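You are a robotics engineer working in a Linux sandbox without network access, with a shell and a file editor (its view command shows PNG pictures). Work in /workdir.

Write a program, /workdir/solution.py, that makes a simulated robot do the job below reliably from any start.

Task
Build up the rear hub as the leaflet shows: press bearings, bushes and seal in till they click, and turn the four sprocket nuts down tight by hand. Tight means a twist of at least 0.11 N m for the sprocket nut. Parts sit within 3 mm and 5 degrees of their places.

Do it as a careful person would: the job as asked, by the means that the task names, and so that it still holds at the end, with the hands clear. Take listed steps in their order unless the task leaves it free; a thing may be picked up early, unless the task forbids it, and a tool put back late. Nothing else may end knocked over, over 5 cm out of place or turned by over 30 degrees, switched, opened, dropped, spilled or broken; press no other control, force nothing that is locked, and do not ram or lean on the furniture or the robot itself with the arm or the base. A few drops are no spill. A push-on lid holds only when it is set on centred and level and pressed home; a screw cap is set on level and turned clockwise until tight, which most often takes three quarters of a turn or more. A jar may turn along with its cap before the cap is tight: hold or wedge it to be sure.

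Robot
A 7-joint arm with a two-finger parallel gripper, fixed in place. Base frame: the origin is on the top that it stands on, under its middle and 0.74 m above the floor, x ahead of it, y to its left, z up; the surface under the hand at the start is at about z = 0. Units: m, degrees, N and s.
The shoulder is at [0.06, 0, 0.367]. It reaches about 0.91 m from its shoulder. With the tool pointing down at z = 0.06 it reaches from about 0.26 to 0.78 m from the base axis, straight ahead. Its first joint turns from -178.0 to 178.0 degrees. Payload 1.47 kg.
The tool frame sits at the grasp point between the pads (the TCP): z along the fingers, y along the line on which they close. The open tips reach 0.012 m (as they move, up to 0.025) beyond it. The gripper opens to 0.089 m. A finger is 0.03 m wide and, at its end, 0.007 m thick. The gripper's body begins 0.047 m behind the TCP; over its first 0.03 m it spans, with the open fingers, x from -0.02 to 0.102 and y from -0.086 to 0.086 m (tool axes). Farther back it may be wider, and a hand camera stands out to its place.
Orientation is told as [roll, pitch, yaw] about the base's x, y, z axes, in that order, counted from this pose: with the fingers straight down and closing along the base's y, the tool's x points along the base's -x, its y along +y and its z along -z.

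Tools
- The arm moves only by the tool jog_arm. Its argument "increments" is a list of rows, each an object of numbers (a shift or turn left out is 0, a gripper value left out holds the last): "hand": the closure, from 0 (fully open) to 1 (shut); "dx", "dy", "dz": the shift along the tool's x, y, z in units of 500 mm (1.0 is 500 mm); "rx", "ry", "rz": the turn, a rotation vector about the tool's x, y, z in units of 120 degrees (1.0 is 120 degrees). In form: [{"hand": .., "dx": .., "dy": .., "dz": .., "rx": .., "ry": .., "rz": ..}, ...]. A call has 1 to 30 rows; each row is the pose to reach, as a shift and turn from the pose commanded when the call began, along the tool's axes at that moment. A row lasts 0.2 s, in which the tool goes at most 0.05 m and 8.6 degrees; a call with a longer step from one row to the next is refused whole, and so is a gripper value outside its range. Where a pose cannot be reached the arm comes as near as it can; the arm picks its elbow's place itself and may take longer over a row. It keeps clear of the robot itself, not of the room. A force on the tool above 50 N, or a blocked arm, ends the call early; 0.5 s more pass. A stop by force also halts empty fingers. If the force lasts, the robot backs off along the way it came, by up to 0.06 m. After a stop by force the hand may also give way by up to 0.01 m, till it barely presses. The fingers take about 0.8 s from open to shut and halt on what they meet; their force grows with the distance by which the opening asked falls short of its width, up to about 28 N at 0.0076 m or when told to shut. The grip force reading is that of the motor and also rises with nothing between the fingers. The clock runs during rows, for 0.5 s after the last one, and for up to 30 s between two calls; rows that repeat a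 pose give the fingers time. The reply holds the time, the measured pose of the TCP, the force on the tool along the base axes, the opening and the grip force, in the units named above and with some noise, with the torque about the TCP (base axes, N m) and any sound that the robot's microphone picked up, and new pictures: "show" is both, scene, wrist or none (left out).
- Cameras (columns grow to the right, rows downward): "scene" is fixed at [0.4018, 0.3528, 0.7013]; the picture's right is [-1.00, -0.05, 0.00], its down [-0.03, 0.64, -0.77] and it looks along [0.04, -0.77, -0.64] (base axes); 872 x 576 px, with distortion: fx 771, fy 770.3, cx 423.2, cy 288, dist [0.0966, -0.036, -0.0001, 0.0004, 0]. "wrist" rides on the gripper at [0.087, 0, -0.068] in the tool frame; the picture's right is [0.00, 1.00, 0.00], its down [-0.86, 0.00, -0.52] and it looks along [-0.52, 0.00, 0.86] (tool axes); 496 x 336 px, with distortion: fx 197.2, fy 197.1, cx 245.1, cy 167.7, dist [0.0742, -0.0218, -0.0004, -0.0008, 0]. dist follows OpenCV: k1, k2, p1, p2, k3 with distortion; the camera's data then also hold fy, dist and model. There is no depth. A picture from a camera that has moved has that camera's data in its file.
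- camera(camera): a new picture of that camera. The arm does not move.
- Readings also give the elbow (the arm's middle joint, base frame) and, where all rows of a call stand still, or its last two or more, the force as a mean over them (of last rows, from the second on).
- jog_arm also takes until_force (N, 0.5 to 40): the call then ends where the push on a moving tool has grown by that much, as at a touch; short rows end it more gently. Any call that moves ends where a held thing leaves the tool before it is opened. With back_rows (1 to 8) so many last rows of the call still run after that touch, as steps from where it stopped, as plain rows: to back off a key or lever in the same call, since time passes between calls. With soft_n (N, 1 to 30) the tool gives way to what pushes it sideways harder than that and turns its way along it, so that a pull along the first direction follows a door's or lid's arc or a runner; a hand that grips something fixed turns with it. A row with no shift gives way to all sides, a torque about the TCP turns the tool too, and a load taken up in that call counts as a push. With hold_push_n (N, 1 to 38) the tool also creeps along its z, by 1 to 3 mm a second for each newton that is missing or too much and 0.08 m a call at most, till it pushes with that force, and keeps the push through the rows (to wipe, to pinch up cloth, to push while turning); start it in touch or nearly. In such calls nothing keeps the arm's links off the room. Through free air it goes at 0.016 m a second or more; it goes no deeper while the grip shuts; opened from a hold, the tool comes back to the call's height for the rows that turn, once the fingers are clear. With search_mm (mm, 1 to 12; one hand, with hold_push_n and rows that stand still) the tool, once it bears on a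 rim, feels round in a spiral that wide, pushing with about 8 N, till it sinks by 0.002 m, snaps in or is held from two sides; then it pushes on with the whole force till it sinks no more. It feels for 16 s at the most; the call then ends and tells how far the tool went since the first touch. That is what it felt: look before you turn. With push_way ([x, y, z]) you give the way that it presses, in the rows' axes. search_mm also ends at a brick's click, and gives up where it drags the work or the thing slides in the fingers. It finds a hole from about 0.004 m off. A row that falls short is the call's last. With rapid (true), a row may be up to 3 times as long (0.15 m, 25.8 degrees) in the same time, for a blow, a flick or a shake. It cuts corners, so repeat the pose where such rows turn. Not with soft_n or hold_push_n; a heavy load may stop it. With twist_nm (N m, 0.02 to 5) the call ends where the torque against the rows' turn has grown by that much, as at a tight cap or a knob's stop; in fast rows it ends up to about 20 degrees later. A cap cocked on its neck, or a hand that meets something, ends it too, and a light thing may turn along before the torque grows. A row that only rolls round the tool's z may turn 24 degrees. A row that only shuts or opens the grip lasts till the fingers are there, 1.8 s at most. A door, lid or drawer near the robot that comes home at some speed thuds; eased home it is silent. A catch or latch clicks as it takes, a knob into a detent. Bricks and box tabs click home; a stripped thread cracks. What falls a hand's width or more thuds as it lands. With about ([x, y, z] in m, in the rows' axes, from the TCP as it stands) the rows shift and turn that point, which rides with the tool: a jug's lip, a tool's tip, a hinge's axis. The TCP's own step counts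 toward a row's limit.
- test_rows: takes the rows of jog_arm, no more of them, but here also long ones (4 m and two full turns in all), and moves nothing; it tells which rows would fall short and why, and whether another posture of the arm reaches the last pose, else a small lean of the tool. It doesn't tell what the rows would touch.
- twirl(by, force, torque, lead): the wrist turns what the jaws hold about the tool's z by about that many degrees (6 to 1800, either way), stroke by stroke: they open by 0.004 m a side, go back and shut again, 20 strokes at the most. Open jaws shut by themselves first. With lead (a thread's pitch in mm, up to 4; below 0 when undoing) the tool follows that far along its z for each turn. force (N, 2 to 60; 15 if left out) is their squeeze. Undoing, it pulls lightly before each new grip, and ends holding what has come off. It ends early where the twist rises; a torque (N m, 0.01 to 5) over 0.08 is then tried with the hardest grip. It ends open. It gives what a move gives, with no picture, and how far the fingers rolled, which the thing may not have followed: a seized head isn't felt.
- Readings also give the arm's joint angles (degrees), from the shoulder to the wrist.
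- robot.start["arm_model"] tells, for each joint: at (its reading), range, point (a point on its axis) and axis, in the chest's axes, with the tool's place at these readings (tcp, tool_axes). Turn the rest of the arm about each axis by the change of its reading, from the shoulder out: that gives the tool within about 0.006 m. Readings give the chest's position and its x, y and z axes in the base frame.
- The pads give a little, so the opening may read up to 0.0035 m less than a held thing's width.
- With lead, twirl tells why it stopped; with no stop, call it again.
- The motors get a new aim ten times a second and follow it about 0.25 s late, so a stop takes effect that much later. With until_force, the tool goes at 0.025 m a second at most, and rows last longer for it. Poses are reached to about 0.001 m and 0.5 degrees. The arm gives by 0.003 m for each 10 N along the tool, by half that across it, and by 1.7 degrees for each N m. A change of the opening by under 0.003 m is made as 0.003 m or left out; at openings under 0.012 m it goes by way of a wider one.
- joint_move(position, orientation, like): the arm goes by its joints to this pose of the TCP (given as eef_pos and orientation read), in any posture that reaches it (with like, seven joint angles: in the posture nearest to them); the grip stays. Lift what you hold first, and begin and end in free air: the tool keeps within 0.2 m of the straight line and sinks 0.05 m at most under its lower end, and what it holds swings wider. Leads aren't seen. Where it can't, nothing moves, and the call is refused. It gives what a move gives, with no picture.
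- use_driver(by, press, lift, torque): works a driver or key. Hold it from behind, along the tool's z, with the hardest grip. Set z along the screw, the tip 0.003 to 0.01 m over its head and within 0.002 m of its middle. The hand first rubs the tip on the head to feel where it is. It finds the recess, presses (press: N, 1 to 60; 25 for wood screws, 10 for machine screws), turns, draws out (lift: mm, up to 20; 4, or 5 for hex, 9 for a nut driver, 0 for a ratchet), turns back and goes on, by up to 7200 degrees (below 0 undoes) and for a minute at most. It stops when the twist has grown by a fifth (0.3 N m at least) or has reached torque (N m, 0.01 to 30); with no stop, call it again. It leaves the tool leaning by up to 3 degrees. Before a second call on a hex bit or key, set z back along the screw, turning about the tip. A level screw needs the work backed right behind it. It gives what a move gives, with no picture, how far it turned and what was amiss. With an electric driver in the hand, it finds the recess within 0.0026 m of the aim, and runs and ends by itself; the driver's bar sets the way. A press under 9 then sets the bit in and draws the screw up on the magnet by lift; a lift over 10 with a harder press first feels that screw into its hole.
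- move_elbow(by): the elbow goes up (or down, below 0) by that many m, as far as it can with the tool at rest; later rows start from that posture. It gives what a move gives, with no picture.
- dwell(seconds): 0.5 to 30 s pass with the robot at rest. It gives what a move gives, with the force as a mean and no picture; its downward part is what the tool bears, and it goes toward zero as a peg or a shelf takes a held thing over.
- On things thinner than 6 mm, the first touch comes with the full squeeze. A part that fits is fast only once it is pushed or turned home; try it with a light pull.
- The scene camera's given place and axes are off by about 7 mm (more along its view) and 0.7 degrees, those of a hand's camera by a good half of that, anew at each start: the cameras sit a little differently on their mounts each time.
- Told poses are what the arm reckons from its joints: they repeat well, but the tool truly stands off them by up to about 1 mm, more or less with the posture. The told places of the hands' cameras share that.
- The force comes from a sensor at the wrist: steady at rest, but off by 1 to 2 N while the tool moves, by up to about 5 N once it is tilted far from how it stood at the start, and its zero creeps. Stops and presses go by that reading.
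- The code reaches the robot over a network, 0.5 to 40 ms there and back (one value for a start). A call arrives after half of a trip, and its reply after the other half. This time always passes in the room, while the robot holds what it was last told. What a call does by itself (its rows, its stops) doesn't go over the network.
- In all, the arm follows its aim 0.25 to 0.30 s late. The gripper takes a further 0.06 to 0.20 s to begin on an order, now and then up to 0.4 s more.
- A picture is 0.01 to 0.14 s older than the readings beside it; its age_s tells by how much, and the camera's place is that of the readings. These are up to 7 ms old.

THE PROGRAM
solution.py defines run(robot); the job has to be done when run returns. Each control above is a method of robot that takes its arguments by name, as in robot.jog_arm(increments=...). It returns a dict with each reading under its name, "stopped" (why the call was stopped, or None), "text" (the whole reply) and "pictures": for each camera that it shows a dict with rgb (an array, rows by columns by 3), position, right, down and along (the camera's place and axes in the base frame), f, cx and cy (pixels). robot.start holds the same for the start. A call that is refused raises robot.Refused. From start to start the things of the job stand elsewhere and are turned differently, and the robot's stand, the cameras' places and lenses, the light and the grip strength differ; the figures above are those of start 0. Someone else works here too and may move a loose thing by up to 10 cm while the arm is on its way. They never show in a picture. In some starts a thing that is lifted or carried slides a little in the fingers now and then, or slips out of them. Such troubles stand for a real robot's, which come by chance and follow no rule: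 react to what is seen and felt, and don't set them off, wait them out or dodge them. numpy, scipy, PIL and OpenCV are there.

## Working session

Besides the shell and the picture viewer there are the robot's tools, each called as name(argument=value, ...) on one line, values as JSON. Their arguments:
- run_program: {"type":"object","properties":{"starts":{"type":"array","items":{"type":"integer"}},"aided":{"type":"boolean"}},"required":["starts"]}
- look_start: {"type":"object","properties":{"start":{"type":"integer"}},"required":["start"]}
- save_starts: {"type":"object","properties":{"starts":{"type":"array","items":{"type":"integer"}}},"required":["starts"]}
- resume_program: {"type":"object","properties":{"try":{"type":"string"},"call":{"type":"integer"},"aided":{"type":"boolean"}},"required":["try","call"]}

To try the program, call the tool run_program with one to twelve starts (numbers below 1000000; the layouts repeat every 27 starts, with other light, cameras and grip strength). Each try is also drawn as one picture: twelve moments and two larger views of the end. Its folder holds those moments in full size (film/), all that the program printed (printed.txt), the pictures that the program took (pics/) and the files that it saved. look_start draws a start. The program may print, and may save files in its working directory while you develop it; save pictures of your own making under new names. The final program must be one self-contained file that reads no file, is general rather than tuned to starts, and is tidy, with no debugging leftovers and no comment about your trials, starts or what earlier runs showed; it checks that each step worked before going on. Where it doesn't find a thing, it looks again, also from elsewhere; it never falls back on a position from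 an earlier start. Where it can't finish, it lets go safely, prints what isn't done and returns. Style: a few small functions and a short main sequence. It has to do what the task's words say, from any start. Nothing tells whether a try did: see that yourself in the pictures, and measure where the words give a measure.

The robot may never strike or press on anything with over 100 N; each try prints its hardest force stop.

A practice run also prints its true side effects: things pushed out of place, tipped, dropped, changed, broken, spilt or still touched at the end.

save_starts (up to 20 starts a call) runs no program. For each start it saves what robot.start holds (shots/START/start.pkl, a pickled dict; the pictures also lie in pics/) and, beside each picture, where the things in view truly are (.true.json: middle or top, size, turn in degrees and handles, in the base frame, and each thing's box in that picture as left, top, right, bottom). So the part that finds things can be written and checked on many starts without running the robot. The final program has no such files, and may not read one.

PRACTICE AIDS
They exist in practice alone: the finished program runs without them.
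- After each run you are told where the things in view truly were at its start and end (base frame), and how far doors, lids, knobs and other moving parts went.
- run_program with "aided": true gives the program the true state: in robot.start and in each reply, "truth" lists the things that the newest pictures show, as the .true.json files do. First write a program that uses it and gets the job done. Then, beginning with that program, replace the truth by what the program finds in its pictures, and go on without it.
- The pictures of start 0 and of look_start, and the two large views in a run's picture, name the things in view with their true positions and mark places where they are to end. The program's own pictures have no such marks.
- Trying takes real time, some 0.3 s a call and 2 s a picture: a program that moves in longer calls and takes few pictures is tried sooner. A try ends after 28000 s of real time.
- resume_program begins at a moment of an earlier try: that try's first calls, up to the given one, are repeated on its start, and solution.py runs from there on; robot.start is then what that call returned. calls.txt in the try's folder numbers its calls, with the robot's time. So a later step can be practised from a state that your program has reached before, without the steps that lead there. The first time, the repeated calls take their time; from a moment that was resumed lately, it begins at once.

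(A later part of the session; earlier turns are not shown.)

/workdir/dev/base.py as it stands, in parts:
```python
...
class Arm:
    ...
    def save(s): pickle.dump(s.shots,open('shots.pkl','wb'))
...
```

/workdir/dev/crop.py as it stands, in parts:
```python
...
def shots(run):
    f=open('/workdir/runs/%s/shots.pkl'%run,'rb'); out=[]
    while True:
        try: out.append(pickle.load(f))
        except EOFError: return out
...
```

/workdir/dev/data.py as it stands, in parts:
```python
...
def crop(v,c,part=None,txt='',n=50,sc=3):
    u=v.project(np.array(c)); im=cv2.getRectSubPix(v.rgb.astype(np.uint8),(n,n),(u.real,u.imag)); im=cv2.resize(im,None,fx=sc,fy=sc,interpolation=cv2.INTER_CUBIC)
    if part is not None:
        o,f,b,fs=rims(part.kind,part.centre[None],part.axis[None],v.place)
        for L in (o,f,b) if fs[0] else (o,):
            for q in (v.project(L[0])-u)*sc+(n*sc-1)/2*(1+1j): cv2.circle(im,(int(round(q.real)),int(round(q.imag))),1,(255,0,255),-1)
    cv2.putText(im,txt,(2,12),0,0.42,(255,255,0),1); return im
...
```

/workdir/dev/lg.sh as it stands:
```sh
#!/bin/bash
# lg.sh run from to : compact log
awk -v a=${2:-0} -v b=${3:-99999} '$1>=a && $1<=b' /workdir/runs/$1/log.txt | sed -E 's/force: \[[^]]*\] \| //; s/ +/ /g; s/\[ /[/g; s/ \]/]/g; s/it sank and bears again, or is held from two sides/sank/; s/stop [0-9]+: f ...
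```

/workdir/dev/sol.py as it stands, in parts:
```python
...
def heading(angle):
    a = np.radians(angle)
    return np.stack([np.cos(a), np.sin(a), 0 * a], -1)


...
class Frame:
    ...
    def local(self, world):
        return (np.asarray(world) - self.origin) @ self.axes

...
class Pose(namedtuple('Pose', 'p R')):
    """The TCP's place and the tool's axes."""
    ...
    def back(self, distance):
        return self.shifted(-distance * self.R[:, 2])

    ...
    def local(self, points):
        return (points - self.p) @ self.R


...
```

View /workdir/runs/023_start8/film.png

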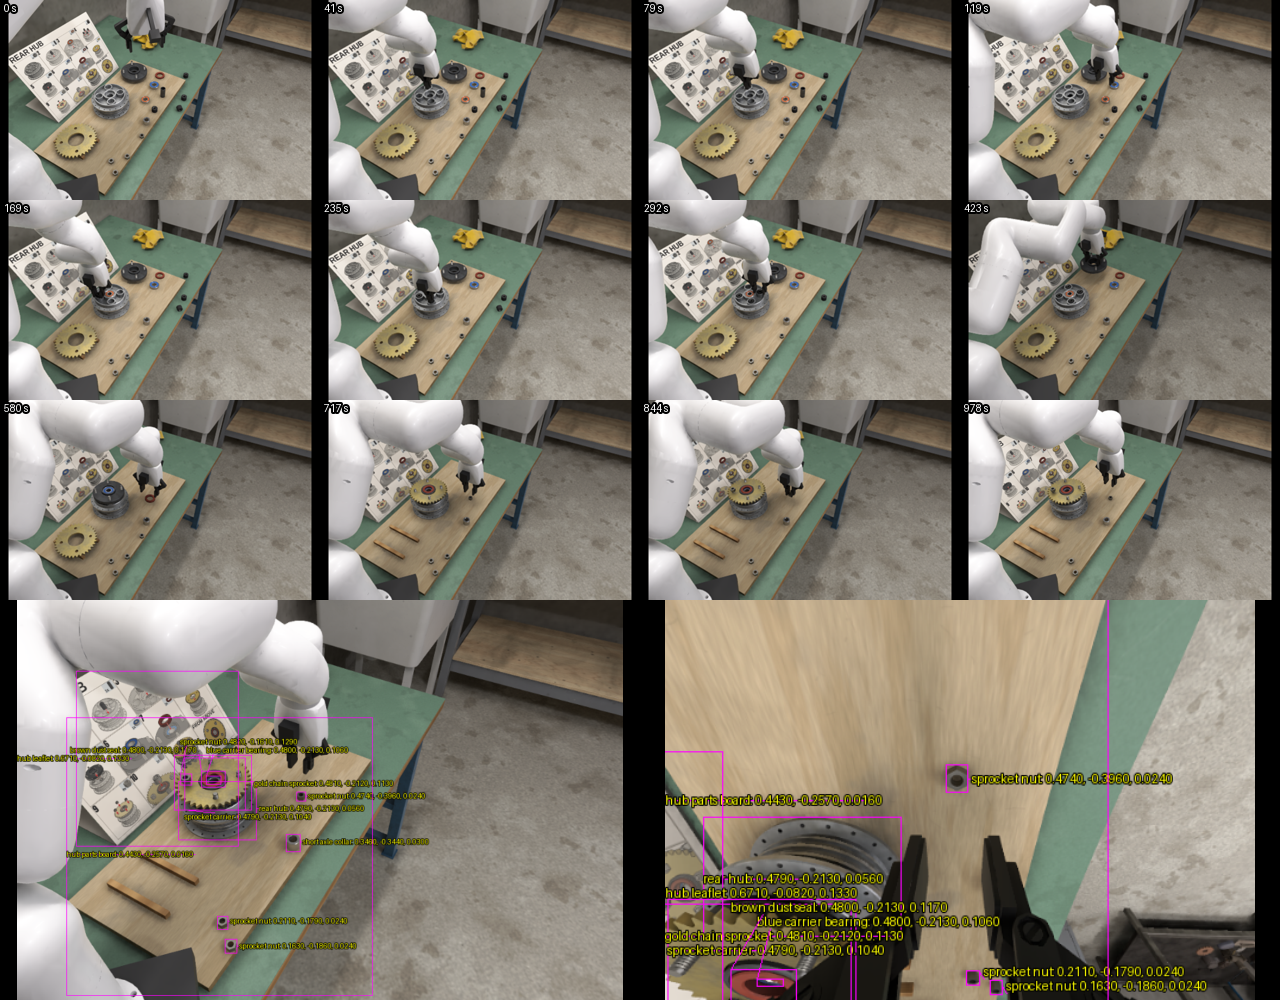

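```bash
cd /workdir; W=260 dev/lg.sh 023_start8 366 490 | grep -v "^ *[0-9.]* *\(drive\|sprocket nut\|axle\|spacer\|dust\|blue\|orange\)"; echo ....; W=200 dev/lg.sh 023_start8 600 800 | grep -v "^ *[0-9.]* *\(drive\|sprocket nut\|axle\|spacer\|dust\|blue\|orange\)" | grep -v "grasp\|refit"; grep -h HEARD runs/023_*/log.txt | cut -c8- | sort | uniq -c
```

```text
 366.3 refit 1 drive bush [0.4604 -0.3835 0.028] tilt 0 to 0 score 1.40 [-2.3 0.2 0.] [true e bush off [-0.6 0.5 -0.] tilt 0 yaw 127.0]
 371.1 closed short 0.0006 w 0.0244 28.5 [0.1, 0.2, 0.0]
 374.6 confirm hub 0.696 [0.5558 0.4663 -0.1193] yaw 44.1988 [true ar hub off [0.3 1.1 -56.] tilt 0 yaw -46.0]
 380.0 lowered drive bush sunk 2.4258 F
 381.1 on, short 7.3742 F
 399.9 searched, short 0.3742 [-1.0889 0.1435] went: [-0.0004, 0.0004, 0.0001]
 399.9 confirm hub 0.5866 [-0.679 -0.508 0.0053] yaw 44.2041 [true ar hub off [-0.4 0.5 -56.] tilt 0 yaw -46.0]
 406.7 touch off 1.3 F
 409.4 HEARD snap
 409.4 press 34 0.0952 heard: snap | F
 410.1 == 6 carrier call 254
 412.7 confirm hub 0.759 [-0.4437 -0.2992 0.2111] yaw 44.4099 [true ar hub off [-0.2 0.8 -56.] tilt 0 yaw -46.0]
 416.2 confirm carrier 0.7364 [-0.0048 0.3587 -0.0281] yaw 314.3439 [true arrier off [-0.6 0.2 -43.] tilt 0 yaw -46.0]
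 420.9 closed short 0.0006 w 0.0581 27.3 [-0.5, -0.8, 0.1]
 429.6 mounted carrier [0.205 0.0785 5.0751] F
 437.7 HEARD pop, pop
 437.7 searched [-0.995 0.0785 5.0751] went: [-0.0012, -0.0001, 0.0] 
 438.4 HEARD snap, snap
 446.4 searched [-1.595 -0.4215 4.5751] went: [-0.0012, -0.0004, -0.0002] | stop 2: sank
 455.2 searched [-0.495 1.8785 5.1751] went: [-0.0009, 0.0002, 0.0002] | stop 2: sank
 455.2 AGAIN the carrier does not go on
 456.6 HEARD pop, pop
 468.5 confirm hub 0.7422 [-0.2526 2.502 -3.0967] yaw 41.3132 [true ar hub off [-0.4 0.3 -56.] tilt 0 yaw -49.0]
 472.0 confirm carrier 0.7269 [-0.0891 -0.0482 1.7658] yaw 316.1097 [true arrier off [-0.7 0.2 -43.] tilt 0 yaw -44.0]
 476.7 closed short 0.0007 w 0.0581 27.9 [0.2, 0.7, 0.1]
 485.6 mounted carrier [0.0865 -0.4198 1.3751] F
 487.6 == 7 blue bearing call 294
 487.6 grasp [0. 0. 0.02] facing -0.0 tilt 0.0 0.06 None
....
 605.7 touch off 2.6861 F
 608.2 HEARD snap, pop, pop
 608.2 press 34 0.1215 heard: snap, pop, pop | F
 608.9 HEARD snap, snap
 608.9 == 9 sprocket call 368
 611.1 confirm hub 0.7117 [0.2828 -0.0132 -0.0864] yaw 41.0482 [true ar hub off [0.7 -0.4 -56.] tilt 0 yaw -49.0]
 615.7 confirm sprocket 0.8925 [-0.2831 0.2518 -0.1313] yaw 314.2799 [true rocket off [-1.2 0.7 -35.] tilt 0 yaw -46.0]
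 620.4 closed short 0.0003 w 0.05 28.1 [-1.6, 0.9, 2.5]
 621.8 stopped stopped in row 5: the held thing left the tool; the commanded pose is now the measured one
 621.8 lost load 0.0292 2.4 [0.3616 -0.1035 0.1038] , 16.5, -63.4]
 621.8 AGAIN the part slipped out of the fingers
 627.6 confirm hub 0.6954 [-0.1512 -0.4536 0.0731] yaw 41.1213 [true ar hub off [0.5 -0.9 -56.] tilt 0 yaw -49.0]
 631.8 confirm sprocket 0.8947 [-0.0524 -0.2723 0.1284] yaw 314.4083 [true rocket off [-0.2 0.4 -35.] tilt 0 yaw -45.0]
 636.5 closed short 0.0009 w 0.05 27.7 [0.4, -0.4, -0.5]
 645.0 mounted sprocket [-0.6283 -0.3138 1.2751] F
 655.7 touch off 1.0 F
 664.4 touch off 1.1 F
 671.9 touch off 1.1 F
 672.6 == 10 sprocket nut call 409
 685.1 closed short 0.0006 w 0.0196 27.6 [-0.4, -0.2, 0.2]
 691.6 confirm hub 0.6279 [-0.388 0.1517 0.1065] yaw 41.2278 [true ar hub off [0.1 -0.7 -56.] tilt 0 yaw -49.0]
 696.4 lowered sprocket nut sunk 2.0175 F
 697.6 on, short 2.3825 F
 705.5 searched, short 2.3825 [0.9512 -0.1658] went: [0.0006, 0.0, 0.0] | stop 2: sank
 705.5 confirm hub 0.6034 [0.4505 0.0793 -0.1953] yaw 41.0325 [true ar hub off [-0.4 -0.6 -56.] tilt 0 yaw -49.0]
 705.5 AGAIN the sprocket nut does not go in
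 711.5 stood down [0.4732 -0.3945 0.018] swing 0 short 0.0007 w 0.0196
 722.4 closed short 0.0003 w 0.0196 27.7 [-0.2, -0.3, 0.5]
 728.6 confirm hub 0.6247 [-0.3335 0.1061 0.3252] yaw 41.553 [true ar hub off [-0.2 -0.6 -56.] tilt 0 yaw -49.0]
 733.0 lowered sprocket nut sunk 1.9204 F
 734.3 on, short 2.5796 F
 739.7 searched, short 2.7779 [-0.4208 -0.4904] went: [-0.0007, -0.0001, -0.0001] | stop 2: sank
 739.7 confirm hub 0.6139 [0.2334 -0.1299 0.2239] yaw 41.777 [true ar hub off [0. -0.7 -56.] tilt 0 yaw -49.0]
 739.7 AGAIN the sprocket nut does not go in
 741.1 HEARD pop
 741.1 stopped stopped in row 4: the held thing left the tool; the commanded pose is now the measured one
 741.1 lost load 0.0 22.8 [0.4812 -0.1674 0.1959] 5.5]
 741.1 AGAIN the part slipped out of the fingers
 767.9 closed short 0.0006 w 0.0189 27.4 [-0.2, -0.2, 0.3]
 772.8 confirm hub 0.5894 [0.3911 7.2735 0.3134] yaw 41.8664 [true ar hub off [0.2 0.7 -56.] tilt 0 yaw -47.0]
 776.0 lowered sprocket nut sunk -6.8766 F
 793.2 searched, short 11.2766 [-0.428 -1.2803] went: [-0.0011, 0.0008, 0.0]
 793.2 confirm hub 0.5825 [0.0926 0.518 0.5027] yaw 42.3691 [true ar hub off [0.3 1.2 -56.] tilt 0 yaw -47.0]
 793.2 AGAIN the sprocket nut does not go in
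      1 HEARD pop
      2 HEARD pop, pop
     38 HEARD snap
      1 HEARD snap, pop, pop
      2 HEARD snap, snap
```

```bash
cd /workdir; grep -H "mounted\|searched \[" runs/023_start{0,2,17}/log.txt runs/016*/log.txt | sed -E 's/force: \[[^]]*\] \| //; s/ +/ /g' | cut -c6-150; echo; W=200 dev/lg.sh 023_start12 | grep -v "^ *[0-9.]* *\(sprocket nut\|axle\|spacer\|dust\|blue\|orange\)" | grep -v "confirm hub\|HEARD" | awk '$1>150' | head -60
```

```text
023_start0/log.txt: 313.7 mounted carrier [0.3706 0.061 0.1751] stop 10: force
023_start0/log.txt: 439.3 mounted sprocket [-0.1502 -0.0483 0.0751] stop 8: force
023_start2/log.txt: 376.9 mounted carrier [ 0.6658 0.3839 -0.5249] stop 10: force
023_start2/log.txt: 495.1 mounted sprocket [-0.1761 -0.0792 0.0751] stop 8: force
023_start17/log.txt: 293.7 mounted carrier [-0.0007 0.2338 -0.2249] stop 10: force
023_start17/log.txt: 413.4 mounted sprocket [-0.9558 0.5312 0.5751] stop 8: force
016_start1/log.txt: 310.0 mounted carrier [-0.6534 0.2995 -0.2 ] stop 10: force
016_start4/log.txt: 335.9 mounted carrier [-0.0595 0.23 0.2 ] stop 10: force
016_start4/log.txt: 431.9 mounted sprocket [ 0.1064 -0.1223 8. ] stop 8: force
016_start4/log.txt: 449.9 searched [0.3064 1.3777 7.8 ] went: [0.0004, 0.0018, -0.0001]
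016_start4/log.txt: 467.6 searched [0.4064 1.8777 7.9 ] went: [0.0, 0.0016, -0.0001]
016_start4/log.txt: 485.2 searched [0.5064 1.7777 8. ] went: [0.0, 0.002, -0.0001]
016_start7/log.txt: 305.9 mounted carrier [-0.5126 0.5252 11.6 ] stop 9: force
016_start7/log.txt: 309.7 searched [-1.1126 0.8252 0.1 ] went: [-0.0014, 0.0012, -0.0129] | stop 2: it sank and bears again, or is held from two 
016_start9/log.txt: 291.8 mounted carrier [-0.3152 0.0628 -0.5 ] stop 10: force

 153.9 lowered drive bush sunk 3.6402 force: [0.0, -0.2, -0.1]
 156.6 on, short 0.3598 F
 163.8 touch off 1.3 F
 166.3 press 34 0.0951 heard: snap | F
 167.1 == 3 drive bush call 104
 167.1 grasp [0. 0. 0.0249] facing 0.0 tilt 0.0 0.0376 None
 173.7 refit 1 drive bush [0.7305 -0.1612 0.028] tilt 0 to 0 score 1.42 [0.1 -0.3 0.] [true e bush off [-0.5 1.8 -0.] tilt 0 yaw -120.0]
 178.6 closed short 0.0004 w 0.0235 28.6 [0.2, -0.2, 0.0]
 187.6 lowered drive bush sunk 3.751 force: [0.1, 0.0, -0.2]
 190.2 on, short 0.549 F
 197.1 touch off 1.4 F
 199.6 press 34 0.0955 heard: snap | F
 200.3 == 4 drive bush call 125
 200.3 grasp [-0.003 0. 0.0249] facing -60.0 tilt -30.0 0.0376 60
 208.7 refit 1 drive bush [0.6057 -0.2488 0.01] tilt 180 to -180 score 1.26 [1. -1.2 0.] [true e bush off [0.7 0.2 0.] tilt 180 yaw 147.0]
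 214.3 closed short 0.0005 w 0.0248 27.9 [0.2, -0.1, -0.2]
 222.6 stood down [0.6227 -0.1179 0.018] swing 45 short 0.0 w 0.0248
 232.2 refit 2 drive bush [0.6225 -0.1179 0.0303] tilt 90 to 31 score 1.31 [-0.2 0. 0.] [true e bush off [0.5 1.1 0.3] tilt 90 yaw -57.0]
 232.2 grasp [-0.006 0. 0.0204] facing 43.0906 tilt -20.0 0.0376 60
 237.0 refit 1 drive bush [0.6222 -0.1179 0.0303] tilt 90 to 34 score 1.46 [-0.2 0. 0.] [true e bush off [0.2 1.1 0.3] tilt 90 yaw -57.0]
 237.0 refit 3 drive bush [0.6222 -0.1179 0.0303] tilt 90 to 31 score 1.36 [0. 0. 0.] [true e bush off [0.2 1.1 0.3] tilt 90 yaw -57.0]
 242.8 closed short 0.0009 w 0.0248 27.8 [0.4, 0.2, 0.5]
 253.5 stood down [0.6227 -0.1179 0.018] swing 45 short -0.0004 w 0.0248
 256.2 grasp [0. 0. 0.0249] facing 0.0 tilt 0.0 0.0376 None
 263.3 refit 1 drive bush [0.622 -0.1184 0.028] tilt 0 to 0 score 1.42 [-0.8 -0.5 0.] [true e bush off [-0. 1.6 -0.] tilt 0 yaw -20.0]
 268.2 closed short 0.0007 w 0.0244 27.4 [0.4, -0.2, 0.3]
 277.2 lowered drive bush sunk 3.2258 force: [0.4, -0.2, 0.0]
 279.9 on, short 0.4742 F
 286.8 touch off 1.1 F
 289.3 press 34 0.0954 heard: snap | F
 290.1 == 5 drive bush call 175
 290.1 grasp [-0.006 -0. 0.0234] facing 15.0 tilt 60.0 0.0376 -30
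 299.4 refit 1 drive bush [0.8424 -0.2372 0.01] tilt 180 to -180 score 1.33 [-0.2 -1. 0.] [true e bush off [-0.6 0.8 0.] tilt 180 yaw -51.0]
 304.2 closed short 0.001 w 0.0248 28.4 [0.3, 0.6, 1.7]
 307.1 posture [-41.6935 69.6871 29.0402 77.2606 -30.5723 -16.5493 -8.3796] [-40.7 69.7 25.6 75. -40.6 -16.7 3.5] None
 313.2 stood down [0.6227 -0.1179 0.018] swing -45 short 0.0013 w 0.0248
 321.5 refit 2 drive bush [0.6227 -0.1174 0.0303] tilt 90 to 126 score 1.29 [0. 0.5 0.] [true e bush off [-0.3 1.6 0.3] tilt 90 yaw -146.0]
 321.5 grasp [-0. 0. 0.0234] facing -41.9633 tilt 45.0 0.0376 -35
 326.4 refit 1 drive bush [0.621 -0.1164 0.0303] tilt 90 to 128 score 1.25 [-1.8 1. 0.] [true e bush off [-2. 2.6 0.3] tilt 90 yaw -146.0]
 326.4 refit 3 drive bush [0.6227 -0.1172 0.0303] tilt 90 to 124 score 1.23 [1.8 -0.8 0.] [true e bush off [-0.3 1.8 0.3] tilt 90 yaw -146.0]
 329.4 closed short 0.0369 w 0.0376 0.1 [-0.3, -0.8, 0.8]
 331.1 AGAIN the fingers missed the drive bush
 344.3 drive bush [0.6226 -0.1177 0.0303] tilt 90 to 125 score 1.26
 356.1 refit 2 drive bush [0.6226 -0.117 0.0303] tilt 90 to 125 score 1.29 [0. 0.8 0.] [true e bush off [-0.4 2. 0.3] tilt 90 yaw -146.0]
 356.1 grasp [-0. 0. 0.0234] facing -43.2555 tilt 45.0 0.0376 -35
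 361.5 refit 1 drive bush [0.6223 -0.1167 0.0303] tilt 90 to 124 score 1.23 [-0.2 0.3 0.] [true e bush off [-0.7 2.3 0.3] tilt 90 yaw -146.0]
 361.5 refit 3 drive bush [0.6226 -0.117 0.0303] tilt 90 to 125 score 1.27 [0.2 -0.3 0.] [true e bush off [-0.4 2. 0.3] tilt 90 yaw -146.0]
 364.7 closed short 0.0366 w 0.038 0.0 [0.3, -1.0, 1.1]
 366.5 AGAIN the fingers missed the drive bush
 379.6 drive bush [0.6226 -0.1177 0.0303] tilt 90 to 124 score 1.27
 391.5 refit 2 drive bush [0.6226 -0.1172 0.0303] tilt 90 to 125 score 1.30 [0. 0.5 0.] [true e bush off [-0.4 1.8 0.3] tilt 90 yaw -146.0]
 391.5 grasp [-0. 0. 0.0234] facing -43.2284 tilt 45.0 0.0376 -35
 396.8 refit 1 drive bush [0.6216 -0.1162 0.0303] tilt 90 to 124 score 1.24 [-1. 1. 0.] [true e bush off [-1.4 2.8 0.3] tilt 90 yaw -146.0]
 396.8 refit 3 drive bush [0.6226 -0.1172 0.0303] tilt 90 to 124 score 1.27 [1. -1. 0.] [true e bush off [-0.4 1.8 0.3] tilt 90 yaw -146.0]
 399.9 closed short 0.0367 w 0.038 0.1 [-0.6, -1.3, 1.7]
 401.7 AGAIN the fingers missed the drive bush
 414.7 drive bush [0.6225 -0.1177 0.0303] tilt 90 to 126 score 1.28
 426.1 refit 2 drive bush [0.6227 -0.1172 0.0303] tilt 90 to 125 score 1.28 [0.2 0.5 0.] [true e bush off [-0.3 1.8 0.3] tilt 90 yaw -146.0]
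 426.1 grasp [-0. 0. 0.0234] facing -43.2335 tilt 45.0 0.0376 -35
 431.2 refit 1 drive bush [0.622 -0.1167 0.0303] tilt 90 to 125 score 1.23 [-0.8 0.5 0.] [true e bush off [-1. 2.3 0.3] tilt 90 yaw -146.0]
```

```bash
cd /workdir; for k in 0 2 17; do echo "#### $k"; W=190 dev/lg.sh 023_start$k | awk '/== 9 /{f=1} f' | grep -v "^ *[0-9.]* *\(drive\|sprocket nut\|axle\|spacer\|dust\|blue\|orange\)" | grep -v "HEARD\|grasp\|refit\|closed\|posture" | sed -E 's/\[true ar hub off/[/; s/-56.\] tilt 0//; s/fingers rolled/r/; s/stopped: the twist at the wrist rose to the torque asked for/TQ/; s/\[[^]]{38,}\] //' | head -52; done
```

```text
#### 0
 418.6 == 9 sprocket call 263
 420.9 confirm hub 0.6761 [0.3918 0.1652 0.0504] yaw -22.3999 [ [0.7 -0.6  yaw -112.0]
 425.1 confirm sprocket 0.8424 [-1.9264 1.2813 -0.0484] yaw 137.1925 [true rocket off [-2.3 0.5 -35.] tilt 0 yaw 137.0]
 439.3 mounted sprocket [-0.1502 -0.0483 0.0751] F
 450.6 touch off 0.3 F
 459.6 touch off 0.1 F
 467.9 touch off 0.3 F
 468.9 == 10 sprocket nut call 292
 484.1 confirm hub 0.5185 [-0.1711 -0.2689 0.1676] yaw -22.2324 [ [0.5 -0.8  yaw -112.0]
 490.3 lowered sprocket nut sunk 3.5221 F
 491.8 on, short 0.9779 F
 491.8 confirm hub 0.6014 [0.2964 0.1227 0.0428] yaw -22.1895 [ [0.8 -0.7  yaw -112.0]
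 554.1 twirl 0.1266 [-0.01, -0.03, 0.01] r: 1080.0 | strokes: 7
 623.3 twirl 0.1237 [-13.5 42.4 -53.3 108.9 43. 50.7 158.9] [-0.04, -0.02, 0.0] r: 1080.0 | strokes: 7
 644.9 twirl 0.1283 [-39.6 29. -22.8 111.6 16.1 41.4 5.9] [0.0, -0.04, 0.0] r: 10.0 | strokes: 1 | stopped: the grip shut on nothing
 645.5 stopped stopped in row 1: the held thing left the tool; the commanded pose is now the measured one
 651.1 touch off 0.31 F
 651.8 == 11 sprocket nut call 316
 667.9 confirm hub 0.647 [0.0729 0.4446 -0.2865] yaw -22.5189 [ [0.6 -0.4  yaw -112.0]
 673.0 lowered sprocket nut sunk 2.7175 F
 674.4 on, short 1.7825 F
 678.1 searched, short 1.7825 [-0.1803 -0.0562] went: [-0.0003, 0.0002, 0.0] | stop 2: sank
 678.1 confirm hub 0.6313 [0.1053 0.5099 0.202] yaw -22.3169 [ [0.7 0.1  yaw -112.0]
 741.4 twirl 0.1318 [-45.6 19.8 -21.3 124.2 13.3 37.6 0.2] [0.0, -0.02, 0.01] r: 910.0 | strokes: 6 | stopped: the grip shut on nothing
 746.8 touch off 5.9097 F
 747.6 == 12 sprocket nut call 339
 764.6 confirm hub 0.5558 [0.3192 0.3516 -0.2899] yaw -22.8088 [ [0.9 -0.  yaw -113.0]
 769.6 lowered sprocket nut sunk 2.7175 force: [-0.1, -1.0, 0.2]
 770.7 on, short 0.4825 F
 770.7 confirm hub 0.655 [0.2625 0.4638 -0.4742] yaw -23.283 [ [1.1 0.4  yaw -113.0]
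 834.0 twirl 0.1259 [-27. 39.9 -50.6 109.4 40.7 50.1 148.4] [-0.03, -0.05, 0.01] r: 1080.0 | strokes: 7
 903.3 twirl 0.1234 [-24.1 42. -53.7 109.9 44.1 50.4 147.4] [-0.08, -0.03, 0.0] r: 1080.0 | strokes: 7
 925.5 twirl 0.1283 [-49.7 28.8 -23.7 112.1 16.5 41.6 -6.] [-0.04, 0.02, -0.01] r: 1.0 | strokes: 1 | stopped: the grip shut on nothing
 932.0 touch off 0.5435 F
 932.7 == 13 sprocket nut call 363
 955.5 stood down [0.3081 -0.2997 0.018] swing 0 short -0.0005 w 0.0196
 971.8 confirm hub 0.2436 [-1.4307 -0.9007 0.8151] yaw -21.9936 [ [-0.5 -1.9  yaw -113.0]
 973.1 locate hub 0.5492 [-0.3615 -0.1077 0.2356] yaw -22.5732 [ [0.5 -1.1  yaw -113.0]
 974.4 confirm hub 0.2754 [-1.3102 -2.8925 0.2513] yaw -22.3219 [ [-0.8 -4.  yaw -113.0]
 975.7 locate hub 0.5547 [0.1349 -0.1022 -0.3067] yaw -22.8799 [ [0.7 -1.3  yaw -113.0]
 977.0 confirm hub 0.2937 [-1.9885 -2.7129 0.7136] yaw -22.1663 [ [-1.3 -4.  yaw -113.0]
 978.3 locate hub 0.5601 [-0.3101 0.0759 0.3647] yaw -22.5152 [ [0.3 -1.2  yaw -113.0]
 978.3 AGAIN the hub is not where it was
 984.2 stood down [0.3411 -0.3302 0.018] swing 0 short -0.0003 w 0.0196
1000.2 confirm hub 0.2725 [-2.0871 -0.8537 2.0663] yaw -20.4489 [ [-1.7 -2.  yaw -113.0]
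1001.5 locate hub 0.5576 [0.0812 0.1679 0.1507] yaw -22.3645 [ [0.4 -1.  yaw -113.0]
1002.8 confirm hub 0.303 [-2.2499 -2.2296 0.243] yaw -22.1215 [ [-1.8 -3.2  yaw -113.0]
1004.0 locate hub 0.5531 [0.2953 0.2337 -0.4966] yaw -22.8611 [ [0.7 -0.8  yaw -113.0]
1005.3 confirm hub 0.2649 [-1.1535 -1.0461 1.0642] yaw -21.7969 [ [-0.4 -1.8  yaw -113.0]
1006.6 locate hub 0.5635 [-0.2622 -0.4461 0.3379] yaw -22.5232 [ [0.5 -1.2  yaw -113.0]
1006.6 AGAIN the hub is not where it was
1012.5 stood down [0.3411 -0.3302 0.018] swing 0 short 0.0001 w 0.0196
#### 2
 470.6 == 9 sprocket call 288
 473.0 confirm hub 0.7612 [-0.1109 -0.2946 0.0794] yaw 44.9942 [ [-0.3 -0.5  yaw 135.0]
 478.1 confirm sprocket 0.864 [1.0526 -0.2223 -0.1241] yaw 134.8437 [true rocket off [-0.2 -1. -35.] tilt 0 yaw 135.0]
 495.1 mounted sprocket [-0.1761 -0.0792 0.0751] F
 506.0 touch off -0.1 F
 514.7 touch off -0.2 F
 522.2 touch off 0.1 F
 523.0 == 10 sprocket nut call 317
 537.2 confirm hub 0.6682 [0.243 -0.5075 0.0176] yaw 45.0119 [ [-0. -1.  yaw 135.0]
 541.9 lowered sprocket nut sunk 0.921 F
 547.6 searched, short 0.079 [0.2275 0.3956] went: [-0.0003, 0.0006, -0.0032] | stop 2: sank
 547.6 confirm hub 0.6294 [0.2428 0.1614 -0.1012] yaw 44.9106 [ [0.2 -0.8  yaw 135.0]
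 610.7 twirl 0.1246 [-8.4 31.2 -52.7 122.3 37.7 43.9 157.7] [0.06, 0.1, 0.0] r: 1080.0 | strokes: 7
 680.2 twirl 0.1205 [-5.4 33.5 -55.5 122.8 41.4 43.7 155.9] [0.16, 0.12, -0.01] r: 1080.0 | strokes: 7
 700.5 twirl 0.1204 [-30.5 22.4 -28.9 124.3 18.6 37. 22.] [0.15, 0.04, -0.01] r: 20.0 | strokes: 2 | TQ
 707.7 touch off 0.3595 F
 708.5 == 11 sprocket nut call 341
 724.7 confirm hub 0.5994 [0.3689 0.4613 -0.0488] yaw 44.9631 [ [0.4 -0.5  yaw 135.0]
 729.3 lowered sprocket nut sunk 0.9175 F
 735.9 searched, short -0.0175 [-0.7522 1.0009] went: [-0.0009, 0.0008, -0.0034] | stop 2: sank
 735.9 confirm hub 0.6065 [-0.1224 -0.013 -0.1355] yaw 44.8276 [ [0.2 -0.5  yaw 135.0]
 799.4 twirl 0.1246 [-18.8 35.4 -52. 116.7 39.6 47. 147.3] [0.16, 0.07, 0.0] r: 1080.0 | strokes: 7
 859.1 twirl 0.1215 [-14.2 39.6 -57.4 116.6 46.1 49. 163.8] [0.08, 0.0, 0.0] r: 920.0 | strokes: 6
 891.1 twirl 0.1211 [-38.2 26.3 -30.1 118.9 21.7 39.4 22.7] [0.13, 0.03, 0.0] r: 183.0 | strokes: 4 | TQ
 898.8 touch off 0.3595 F
 899.6 == 12 sprocket nut call 365
 922.3 stood down [0.3148 -0.2968 0.018] swing 0 short 0.0002 w 0.0196
 938.6 confirm hub 0.553 [-0.3846 0.5171 0.3594] yaw 45.3225 [ [-0. -0.  yaw 135.0]
 943.2 lowered sprocket nut sunk 3.2175 force: [-0.1, -0.4, 0.1]
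 944.7 on, short -0.0175 F
 944.7 confirm hub 0.3744 [-0.289 -0.3086 -0.1157] yaw 45.2068 [ [-0.3 -0.3  yaw 135.0]
1007.8 twirl 0.1262 [-26. 44.8 -47.1 98.8 40.2 54.7 153.4] [0.13, 0.03, 0.0] r: 1080.0 | strokes: 7
1077.4 twirl 0.123 [-23.8 46.1 -49.4 99.7 43. 53.9 152.7] [0.07, 0.02, -0.01] r: 1080.0 | strokes: 7
1099.1 twirl 0.1226 [-51.9 34.2 -14.1 102. 11.2 44.4 -26.] [0.1, 0.03, -0.02] r: 40.0 | strokes: 2 | TQ
1106.0 touch off 0.0595 F
1106.7 == 13 sprocket nut call 402
1131.2 stood down [0.3255 -0.2863 0.018] swing 0 short -0.0002 w 0.0196
1146.9 confirm hub 0.4495 [0.0832 -0.2918 -0.8064] yaw 44.5161 [ [0.1 -1.3  yaw 135.0]
1148.1 locate hub 0.5882 [0.24 -0.9053 -0.7891] yaw 44.5334 [ [0.2 -1.9  yaw 135.0]
1149.4 confirm hub 0.4512 [-0.0197 0.6198 -0.0644] yaw 44.4689 [ [0.2 -1.3  yaw 135.0]
1154.4 lowered sprocket nut sunk 2.7175 force: [0.1, -0.8, -0.6]
1155.6 on, short 0.3825 F
1155.6 confirm hub 0.4575 [-0.0275 -0.4281 3.2007] yaw 47.6696 [ [0.2 -1.7  yaw 135.0]
1218.6 twirl 0.1247 [0.07, 0.11, -0.01] r: 1080.0 | strokes: 7
1288.1 twirl 0.1215 [-13.8 43.6 -50.5 105. 42.7 51.7 158.8] [0.05, 0.0, -0.02] r: 1080.0 | strokes: 7
1309.8 twirl 0.1218 [0.08, 0.05, -0.02] r: 40.0 | strokes: 2 | TQ
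1316.7 touch off 0.2595 F
1317.4 == 14 axle collar call 442
1334.5 confirm hub 0.4708 [-0.0389 -0.4567 0.3487] yaw 44.8176 [ [0.1 -1.8  yaw 135.0]
1339.7 lowered axle collar sunk 2.1106 F
1341.2 on, short 5.7894 F
1344.9 searched, short -0.6106 [-0.2489 0.4594] went: [-0.0003, 0.0003, -0.0062] | stop 2: sank
#### 17
 393.5 == 9 sprocket call 239
 395.8 confirm hub 0.7312 [0.1288 -0.2578 -0.035] yaw 44.9936 [ [0.7 -1.2  yaw -45.0]
 400.4 confirm sprocket 0.8746 [0.1713 -0.1957 -0.0746] yaw 314.8904 [true rocket off [0.6 -0.7 -35.] tilt 0 yaw -45.0]
 413.4 mounted sprocket [-0.9558 0.5312 0.5751] F
 424.5 touch off -0.1 F
 433.5 touch off -0.0 F
 441.1 touch off 0.2 F
 441.9 == 10 sprocket nut call 268
 458.9 confirm hub 0.6854 [0.0331 -0.253 0.0844] yaw 45.078 [ [0.8 -1.4  yaw -45.0]
 463.5 lowered sprocket nut sunk 1.2226 F
 465.7 on, short 0.4774 F
 465.7 confirm hub 0.6961 [0.3905 0.2669 -0.2621] yaw 44.8159 [ [1.2 -1.2  yaw -45.0]
 528.1 twirl 0.1234 [14.9 16.1 -51.7 138.2 23.8 33.2 168.4] [0.01, 0.06, 0.0] r: 1080.0 | strokes: 7
 596.9 twirl 0.1197 [15. 16.9 -51.4 138.4 25.3 32.4 168.2] [0.03, 0.04, 0.01] r: 1080.0 | strokes: 7
 616.3 twirl 0.1194 [-13. 11.3 -24.6 139.1 10.2 30.1 10.6] [0.03, 0.05, 0.0] r: 1.0 | strokes: 2 | TQ
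 622.6 touch off 0.2555 F
 623.4 == 11 sprocket nut call 293
 640.3 confirm hub 0.6339 [-0.1406 0.3606 -0.5282] yaw 44.5497 [ [0.6 -1.1  yaw -45.0]
 645.6 lowered sprocket nut sunk 3.7243 F
 647.0 on, short 0.7757 F
 647.0 confirm hub 0.6701 [-0.0586 -0.1267 0.1907] yaw 44.7405 [ [0.6 -1.2  yaw -45.0]
 709.7 twirl 0.1259 [5.3 15.5 -52.2 138.3 22.9 33.9 158.6] [0.05, 0.03, 0.01] r: 1080.0 | strokes: 7
 769.0 twirl 0.1214 [9.6 17.9 -56. 138.6 28.1 33.3 175.1] [-0.02, 0.01, 0.0] r: 920.0 | strokes: 6
 792.0 twirl 0.1213 [-3. 13.9 -43.9 138.9 19.7 31.7 115.9] [0.02, 0.02, 0.0] r: 134.0 | strokes: 3 | TQ
 801.5 touch off 0.1555 F
 802.2 == 12 sprocket nut call 317
 822.7 refused it found no way there; nothing moved [0.2181 -0.3697 0.12] [-66.8481 29.4169 0.0001 113.0937 0.0047 67.4827 0.0045]
 823.8 refused it found no way there; nothing moved [0.2181 -0.3697 0.16] [-66.8481 24.7654 0. 112.5484 0.0044 72.6794 0.0049]
 831.9 stood down [0.2096 -0.3499 0.018] swing 0 short 0.0004 w 0.0196
 852.9 refused it found no way there; nothing moved [0.2087 -0.3385 0.32] [-66.2439 -41.5941 -0.1096 168.239 1.9244 18.3634 -3.113]
 859.9 stood down [0.2096 -0.3499 0.018] swing 0 short 0.0005 w 0.0196
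 874.9 confirm hub 0.4523 [0.2063 0.4242 0.2092] yaw 44.7589 [ [0.8 -0.6  yaw -45.0]
 879.5 lowered sprocket nut sunk 0.6175 F
 884.9 searched, short 0.5825 [-0.713 0.1421] went: [-0.0006, 0.0001, 0.0] | stop 2: sank
 884.9 confirm hub 0.4982 [-0.2713 1.3088 -1.6758] yaw 43.0832 [ [0.6 0.7  yaw -45.0]
 947.2 twirl 0.1259 [0.3 30.5 -49.6 121.1 33.3 43. 153.5] [0.03, 0.05, 0.01] r: 1080.0 | strokes: 7
1016.1 twirl 0.1212 [1.5 32.5 -51.2 120.5 36.3 44.1 151.5] [0.03, 0.04, 0.01] r: 1080.0 | strokes: 7
1035.4 twirl 0.1213 [-27.9 22.2 -19.9 122.3 11.2 37.5 -4.2] [0.0, 0.03, 0.01] r: 1.0 | strokes: 2 | TQ
1041.8 touch off 0.1435 F
1042.6 == 13 sprocket nut call 375
1064.0 refused it found no way there; nothing moved [0.1957 -0.3547 0.12] [-99.0872 31.2706 3.6707 126.0291 51.3621 71.268 -158.1226]
1065.1 refused it found no way there; nothing moved [0.1957 -0.3547 0.16] [-99.2401 24.8435 3.4021 127.7038 50.3518 74.6651 -154.6159]
1066.1 refused it found no way there; nothing moved [0.1957 -0.3547 0.2] [-99.495 18.8208 3.18 128.5474 49.3974 78.3954 -150.8896]
1067.2 refused it found no way there; nothing moved [0.1957 -0.3547 0.25] [-99.8917 12.0299 2.918 128.412 48.4315 83.4476 -146.0491]
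1075.9 stood down [0.2096 -0.3499 0.018] swing 90 short 0.0006 w 0.0175
1097.6 confirm hub 0.4072 [-0.3191 0.0327 -0.2513] yaw 44.5077 [ [0.5 -0.6  yaw -45.0]
1099.0 locate hub 0.5509 [-0.0885 -0.7612 -0.166] yaw 44.593 [ [0.7 -1.4  yaw -45.0]
1100.2 confirm hub 0.4098 [-0.1137 0.8141 -0.2493] yaw 44.3437 [ [0.6 -0.6  yaw -45.0]
1101.6 locate hub 0.5523 [-0.1191 -0.0357 -0.0476] yaw 44.5454 [ [0.6 -1.4  yaw -45.0]
1102.9 confirm hub 0.3972 [0.1317 0.4519 -0.0261] yaw 44.5192 [ [0.8 -1.  yaw -45.0]
1104.1 locate hub 0.551 [-0.0452 0.2537 -0.0537] yaw 44.4917 [ [0.6 -1.2  yaw -45.0]
1104.1 AGAIN the hub is not where it was
```

```bash
cd /workdir; ls runs/023_start12/film runs/023_start12 | head -40; grep -n "" runs/023_start12/calls.txt | awk -F'[ :]+' '$0 ~ /32[0-9]\.|33[0-1]\./' | cut -c1-260 | head
```

```text
runs/023_start12:
calls.txt
film
film.png
log.txt
pics
printed.txt
shots.pkl
solution.py
state0.pkl
state1.pkl
state2.pkl
state3.pkl
state4.pkl
state5.pkl

runs/023_start12/film:
00_0s.png
01_31s.png
02_64s.png
03_92s.png
04_116s.png
05_146s.png
06_182s.png
07_229s.png
08_284s.png
09_372s.png
10_461s.png
11_570s.png
192:192 321.5 s joint_move
193:193 321.5 s camera
194:194 323.8 s jog_arm
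195:195 326.4 s joint_move
196:196 326.4 s camera
197:197 329.4 s jog_arm
198:198 330.3 s jog_arm
199:199 331.1 s jog_arm
```

View /workdir/runs/023_start12/film.png

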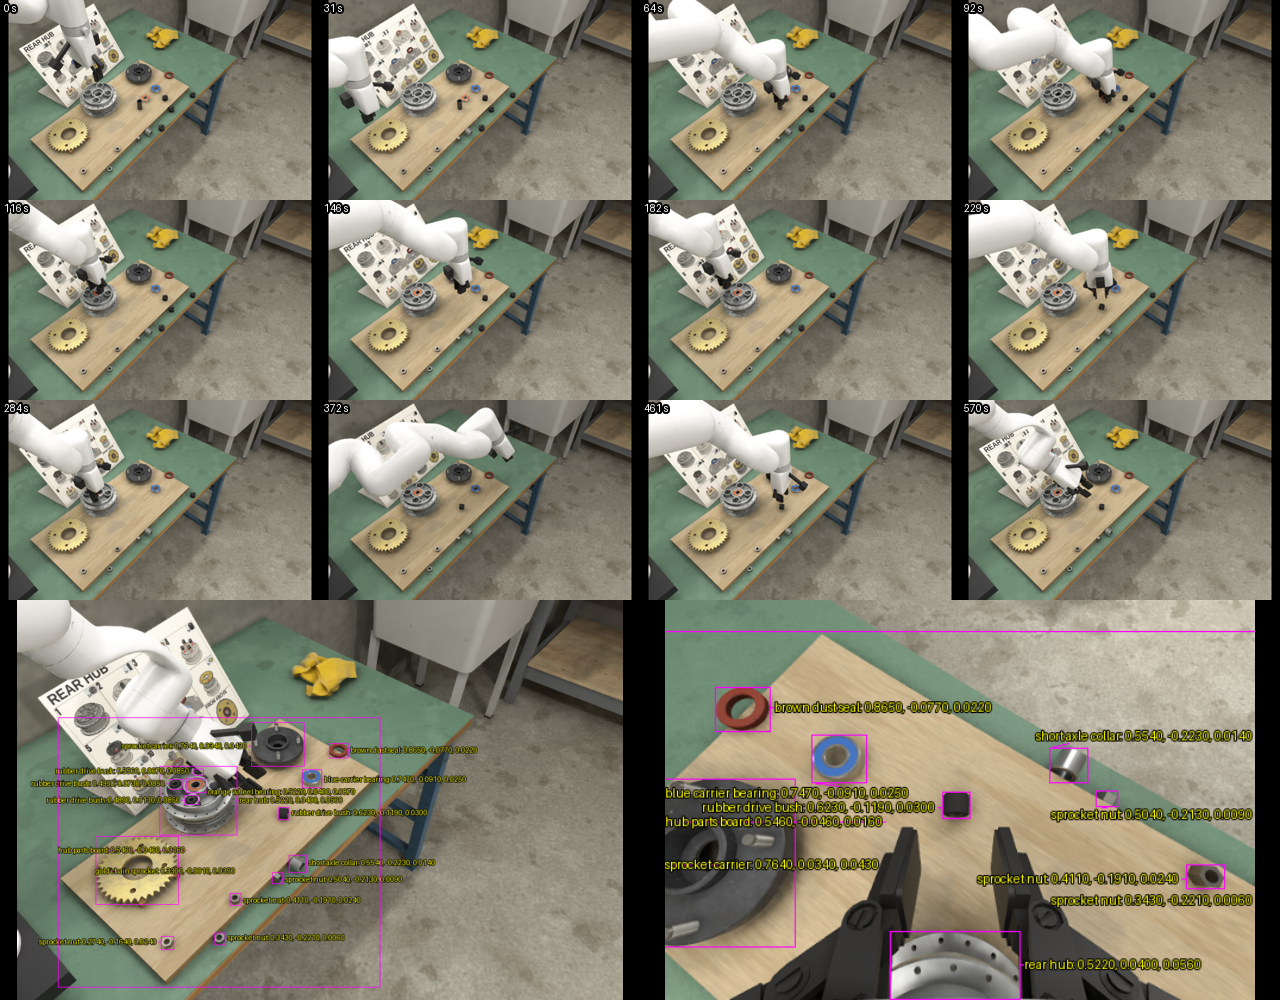

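```bash
cd /workdir/dev; python - <<'E'
from crop import *
for s in shots('023_start12'):
    if abs(s['time']-326.4)<0.2 or abs(s['time']-361.5)<0.2:
        P=Pose(s['p'],s['R']).back(-0.023)
        for r,z in ((0.063,0.0912),(0.078,0.072),(0.0123+.043,.095)):
            q=P.local(np.array([0.522,0.040,z])+r*heading(np.arange(0,360,10)))
            q=q[np.abs(q[:,1])<0.045]
            print(r,(q[np.argsort(-q[:,0])[:4]]*1e3).round().tolist())
E
python - <<'E'
from PIL import Image
im=Image.open('/workdir/runs/023_start12/film/11_570s.png'); print(im.size)
im.crop((130,80,480,360)).resize((1050,840),Image.LANCZOS).save('/workdir/dev/o.png')
E
```

```text
0.063 [[-45.0, -16.0, -70.0], [-45.0, -5.0, -70.0], [-46.0, -27.0, -71.0], [-46.0, 6.0, -71.0]]
0.078 [[-47.0, -17.0, -46.0], [-48.0, -3.0, -46.0], [-49.0, -30.0, -47.0], [-50.0, 10.0, -48.0]]
0.055299999999999995 [[-47.0, -15.0, -78.0], [-47.0, -6.0, -78.0], [-48.0, -25.0, -79.0], [-49.0, 4.0, -79.0]]
0.063 [[-44.0, -13.0, -70.0], [-44.0, -2.0, -70.0], [-46.0, -23.0, -71.0], [-46.0, 9.0, -71.0]]
0.078 [[-47.0, -14.0, -45.0], [-47.0, -0.0, -45.0], [-49.0, -27.0, -47.0], [-49.0, 13.0, -47.0]]
0.055299999999999995 [[-47.0, -12.0, -78.0], [-47.0, -2.0, -78.0], [-48.0, -21.0, -79.0], [-48.0, 7.0, -79.0]]
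(640, 400)
```

View /workdir/dev/o.png

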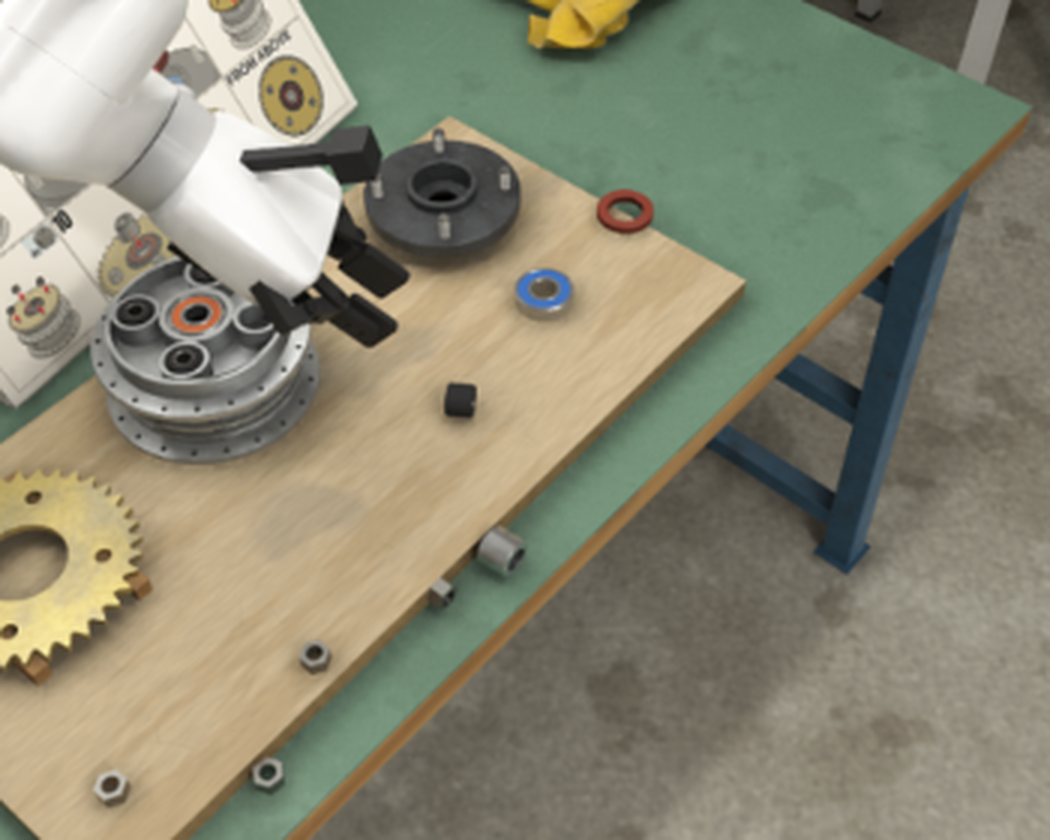

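```bash
cd /workdir/dev; python - <<'E'
from PIL import Image
out=Image.new('RGB',(1440,600))
for i,(f,box) in enumerate((('10_461s',(250,110,370,260)),('05_146s',(220,80,340,230)),('06_182s',(130,50,250,200)))):
    im=Image.open('/workdir/runs/023_start12/film/%s.png'%f)
    out.paste(im.crop(box).resize((480,600),Image.LANCZOS),(480*i,0))
out.save('o.png')
E
```

```text
(no output)
```

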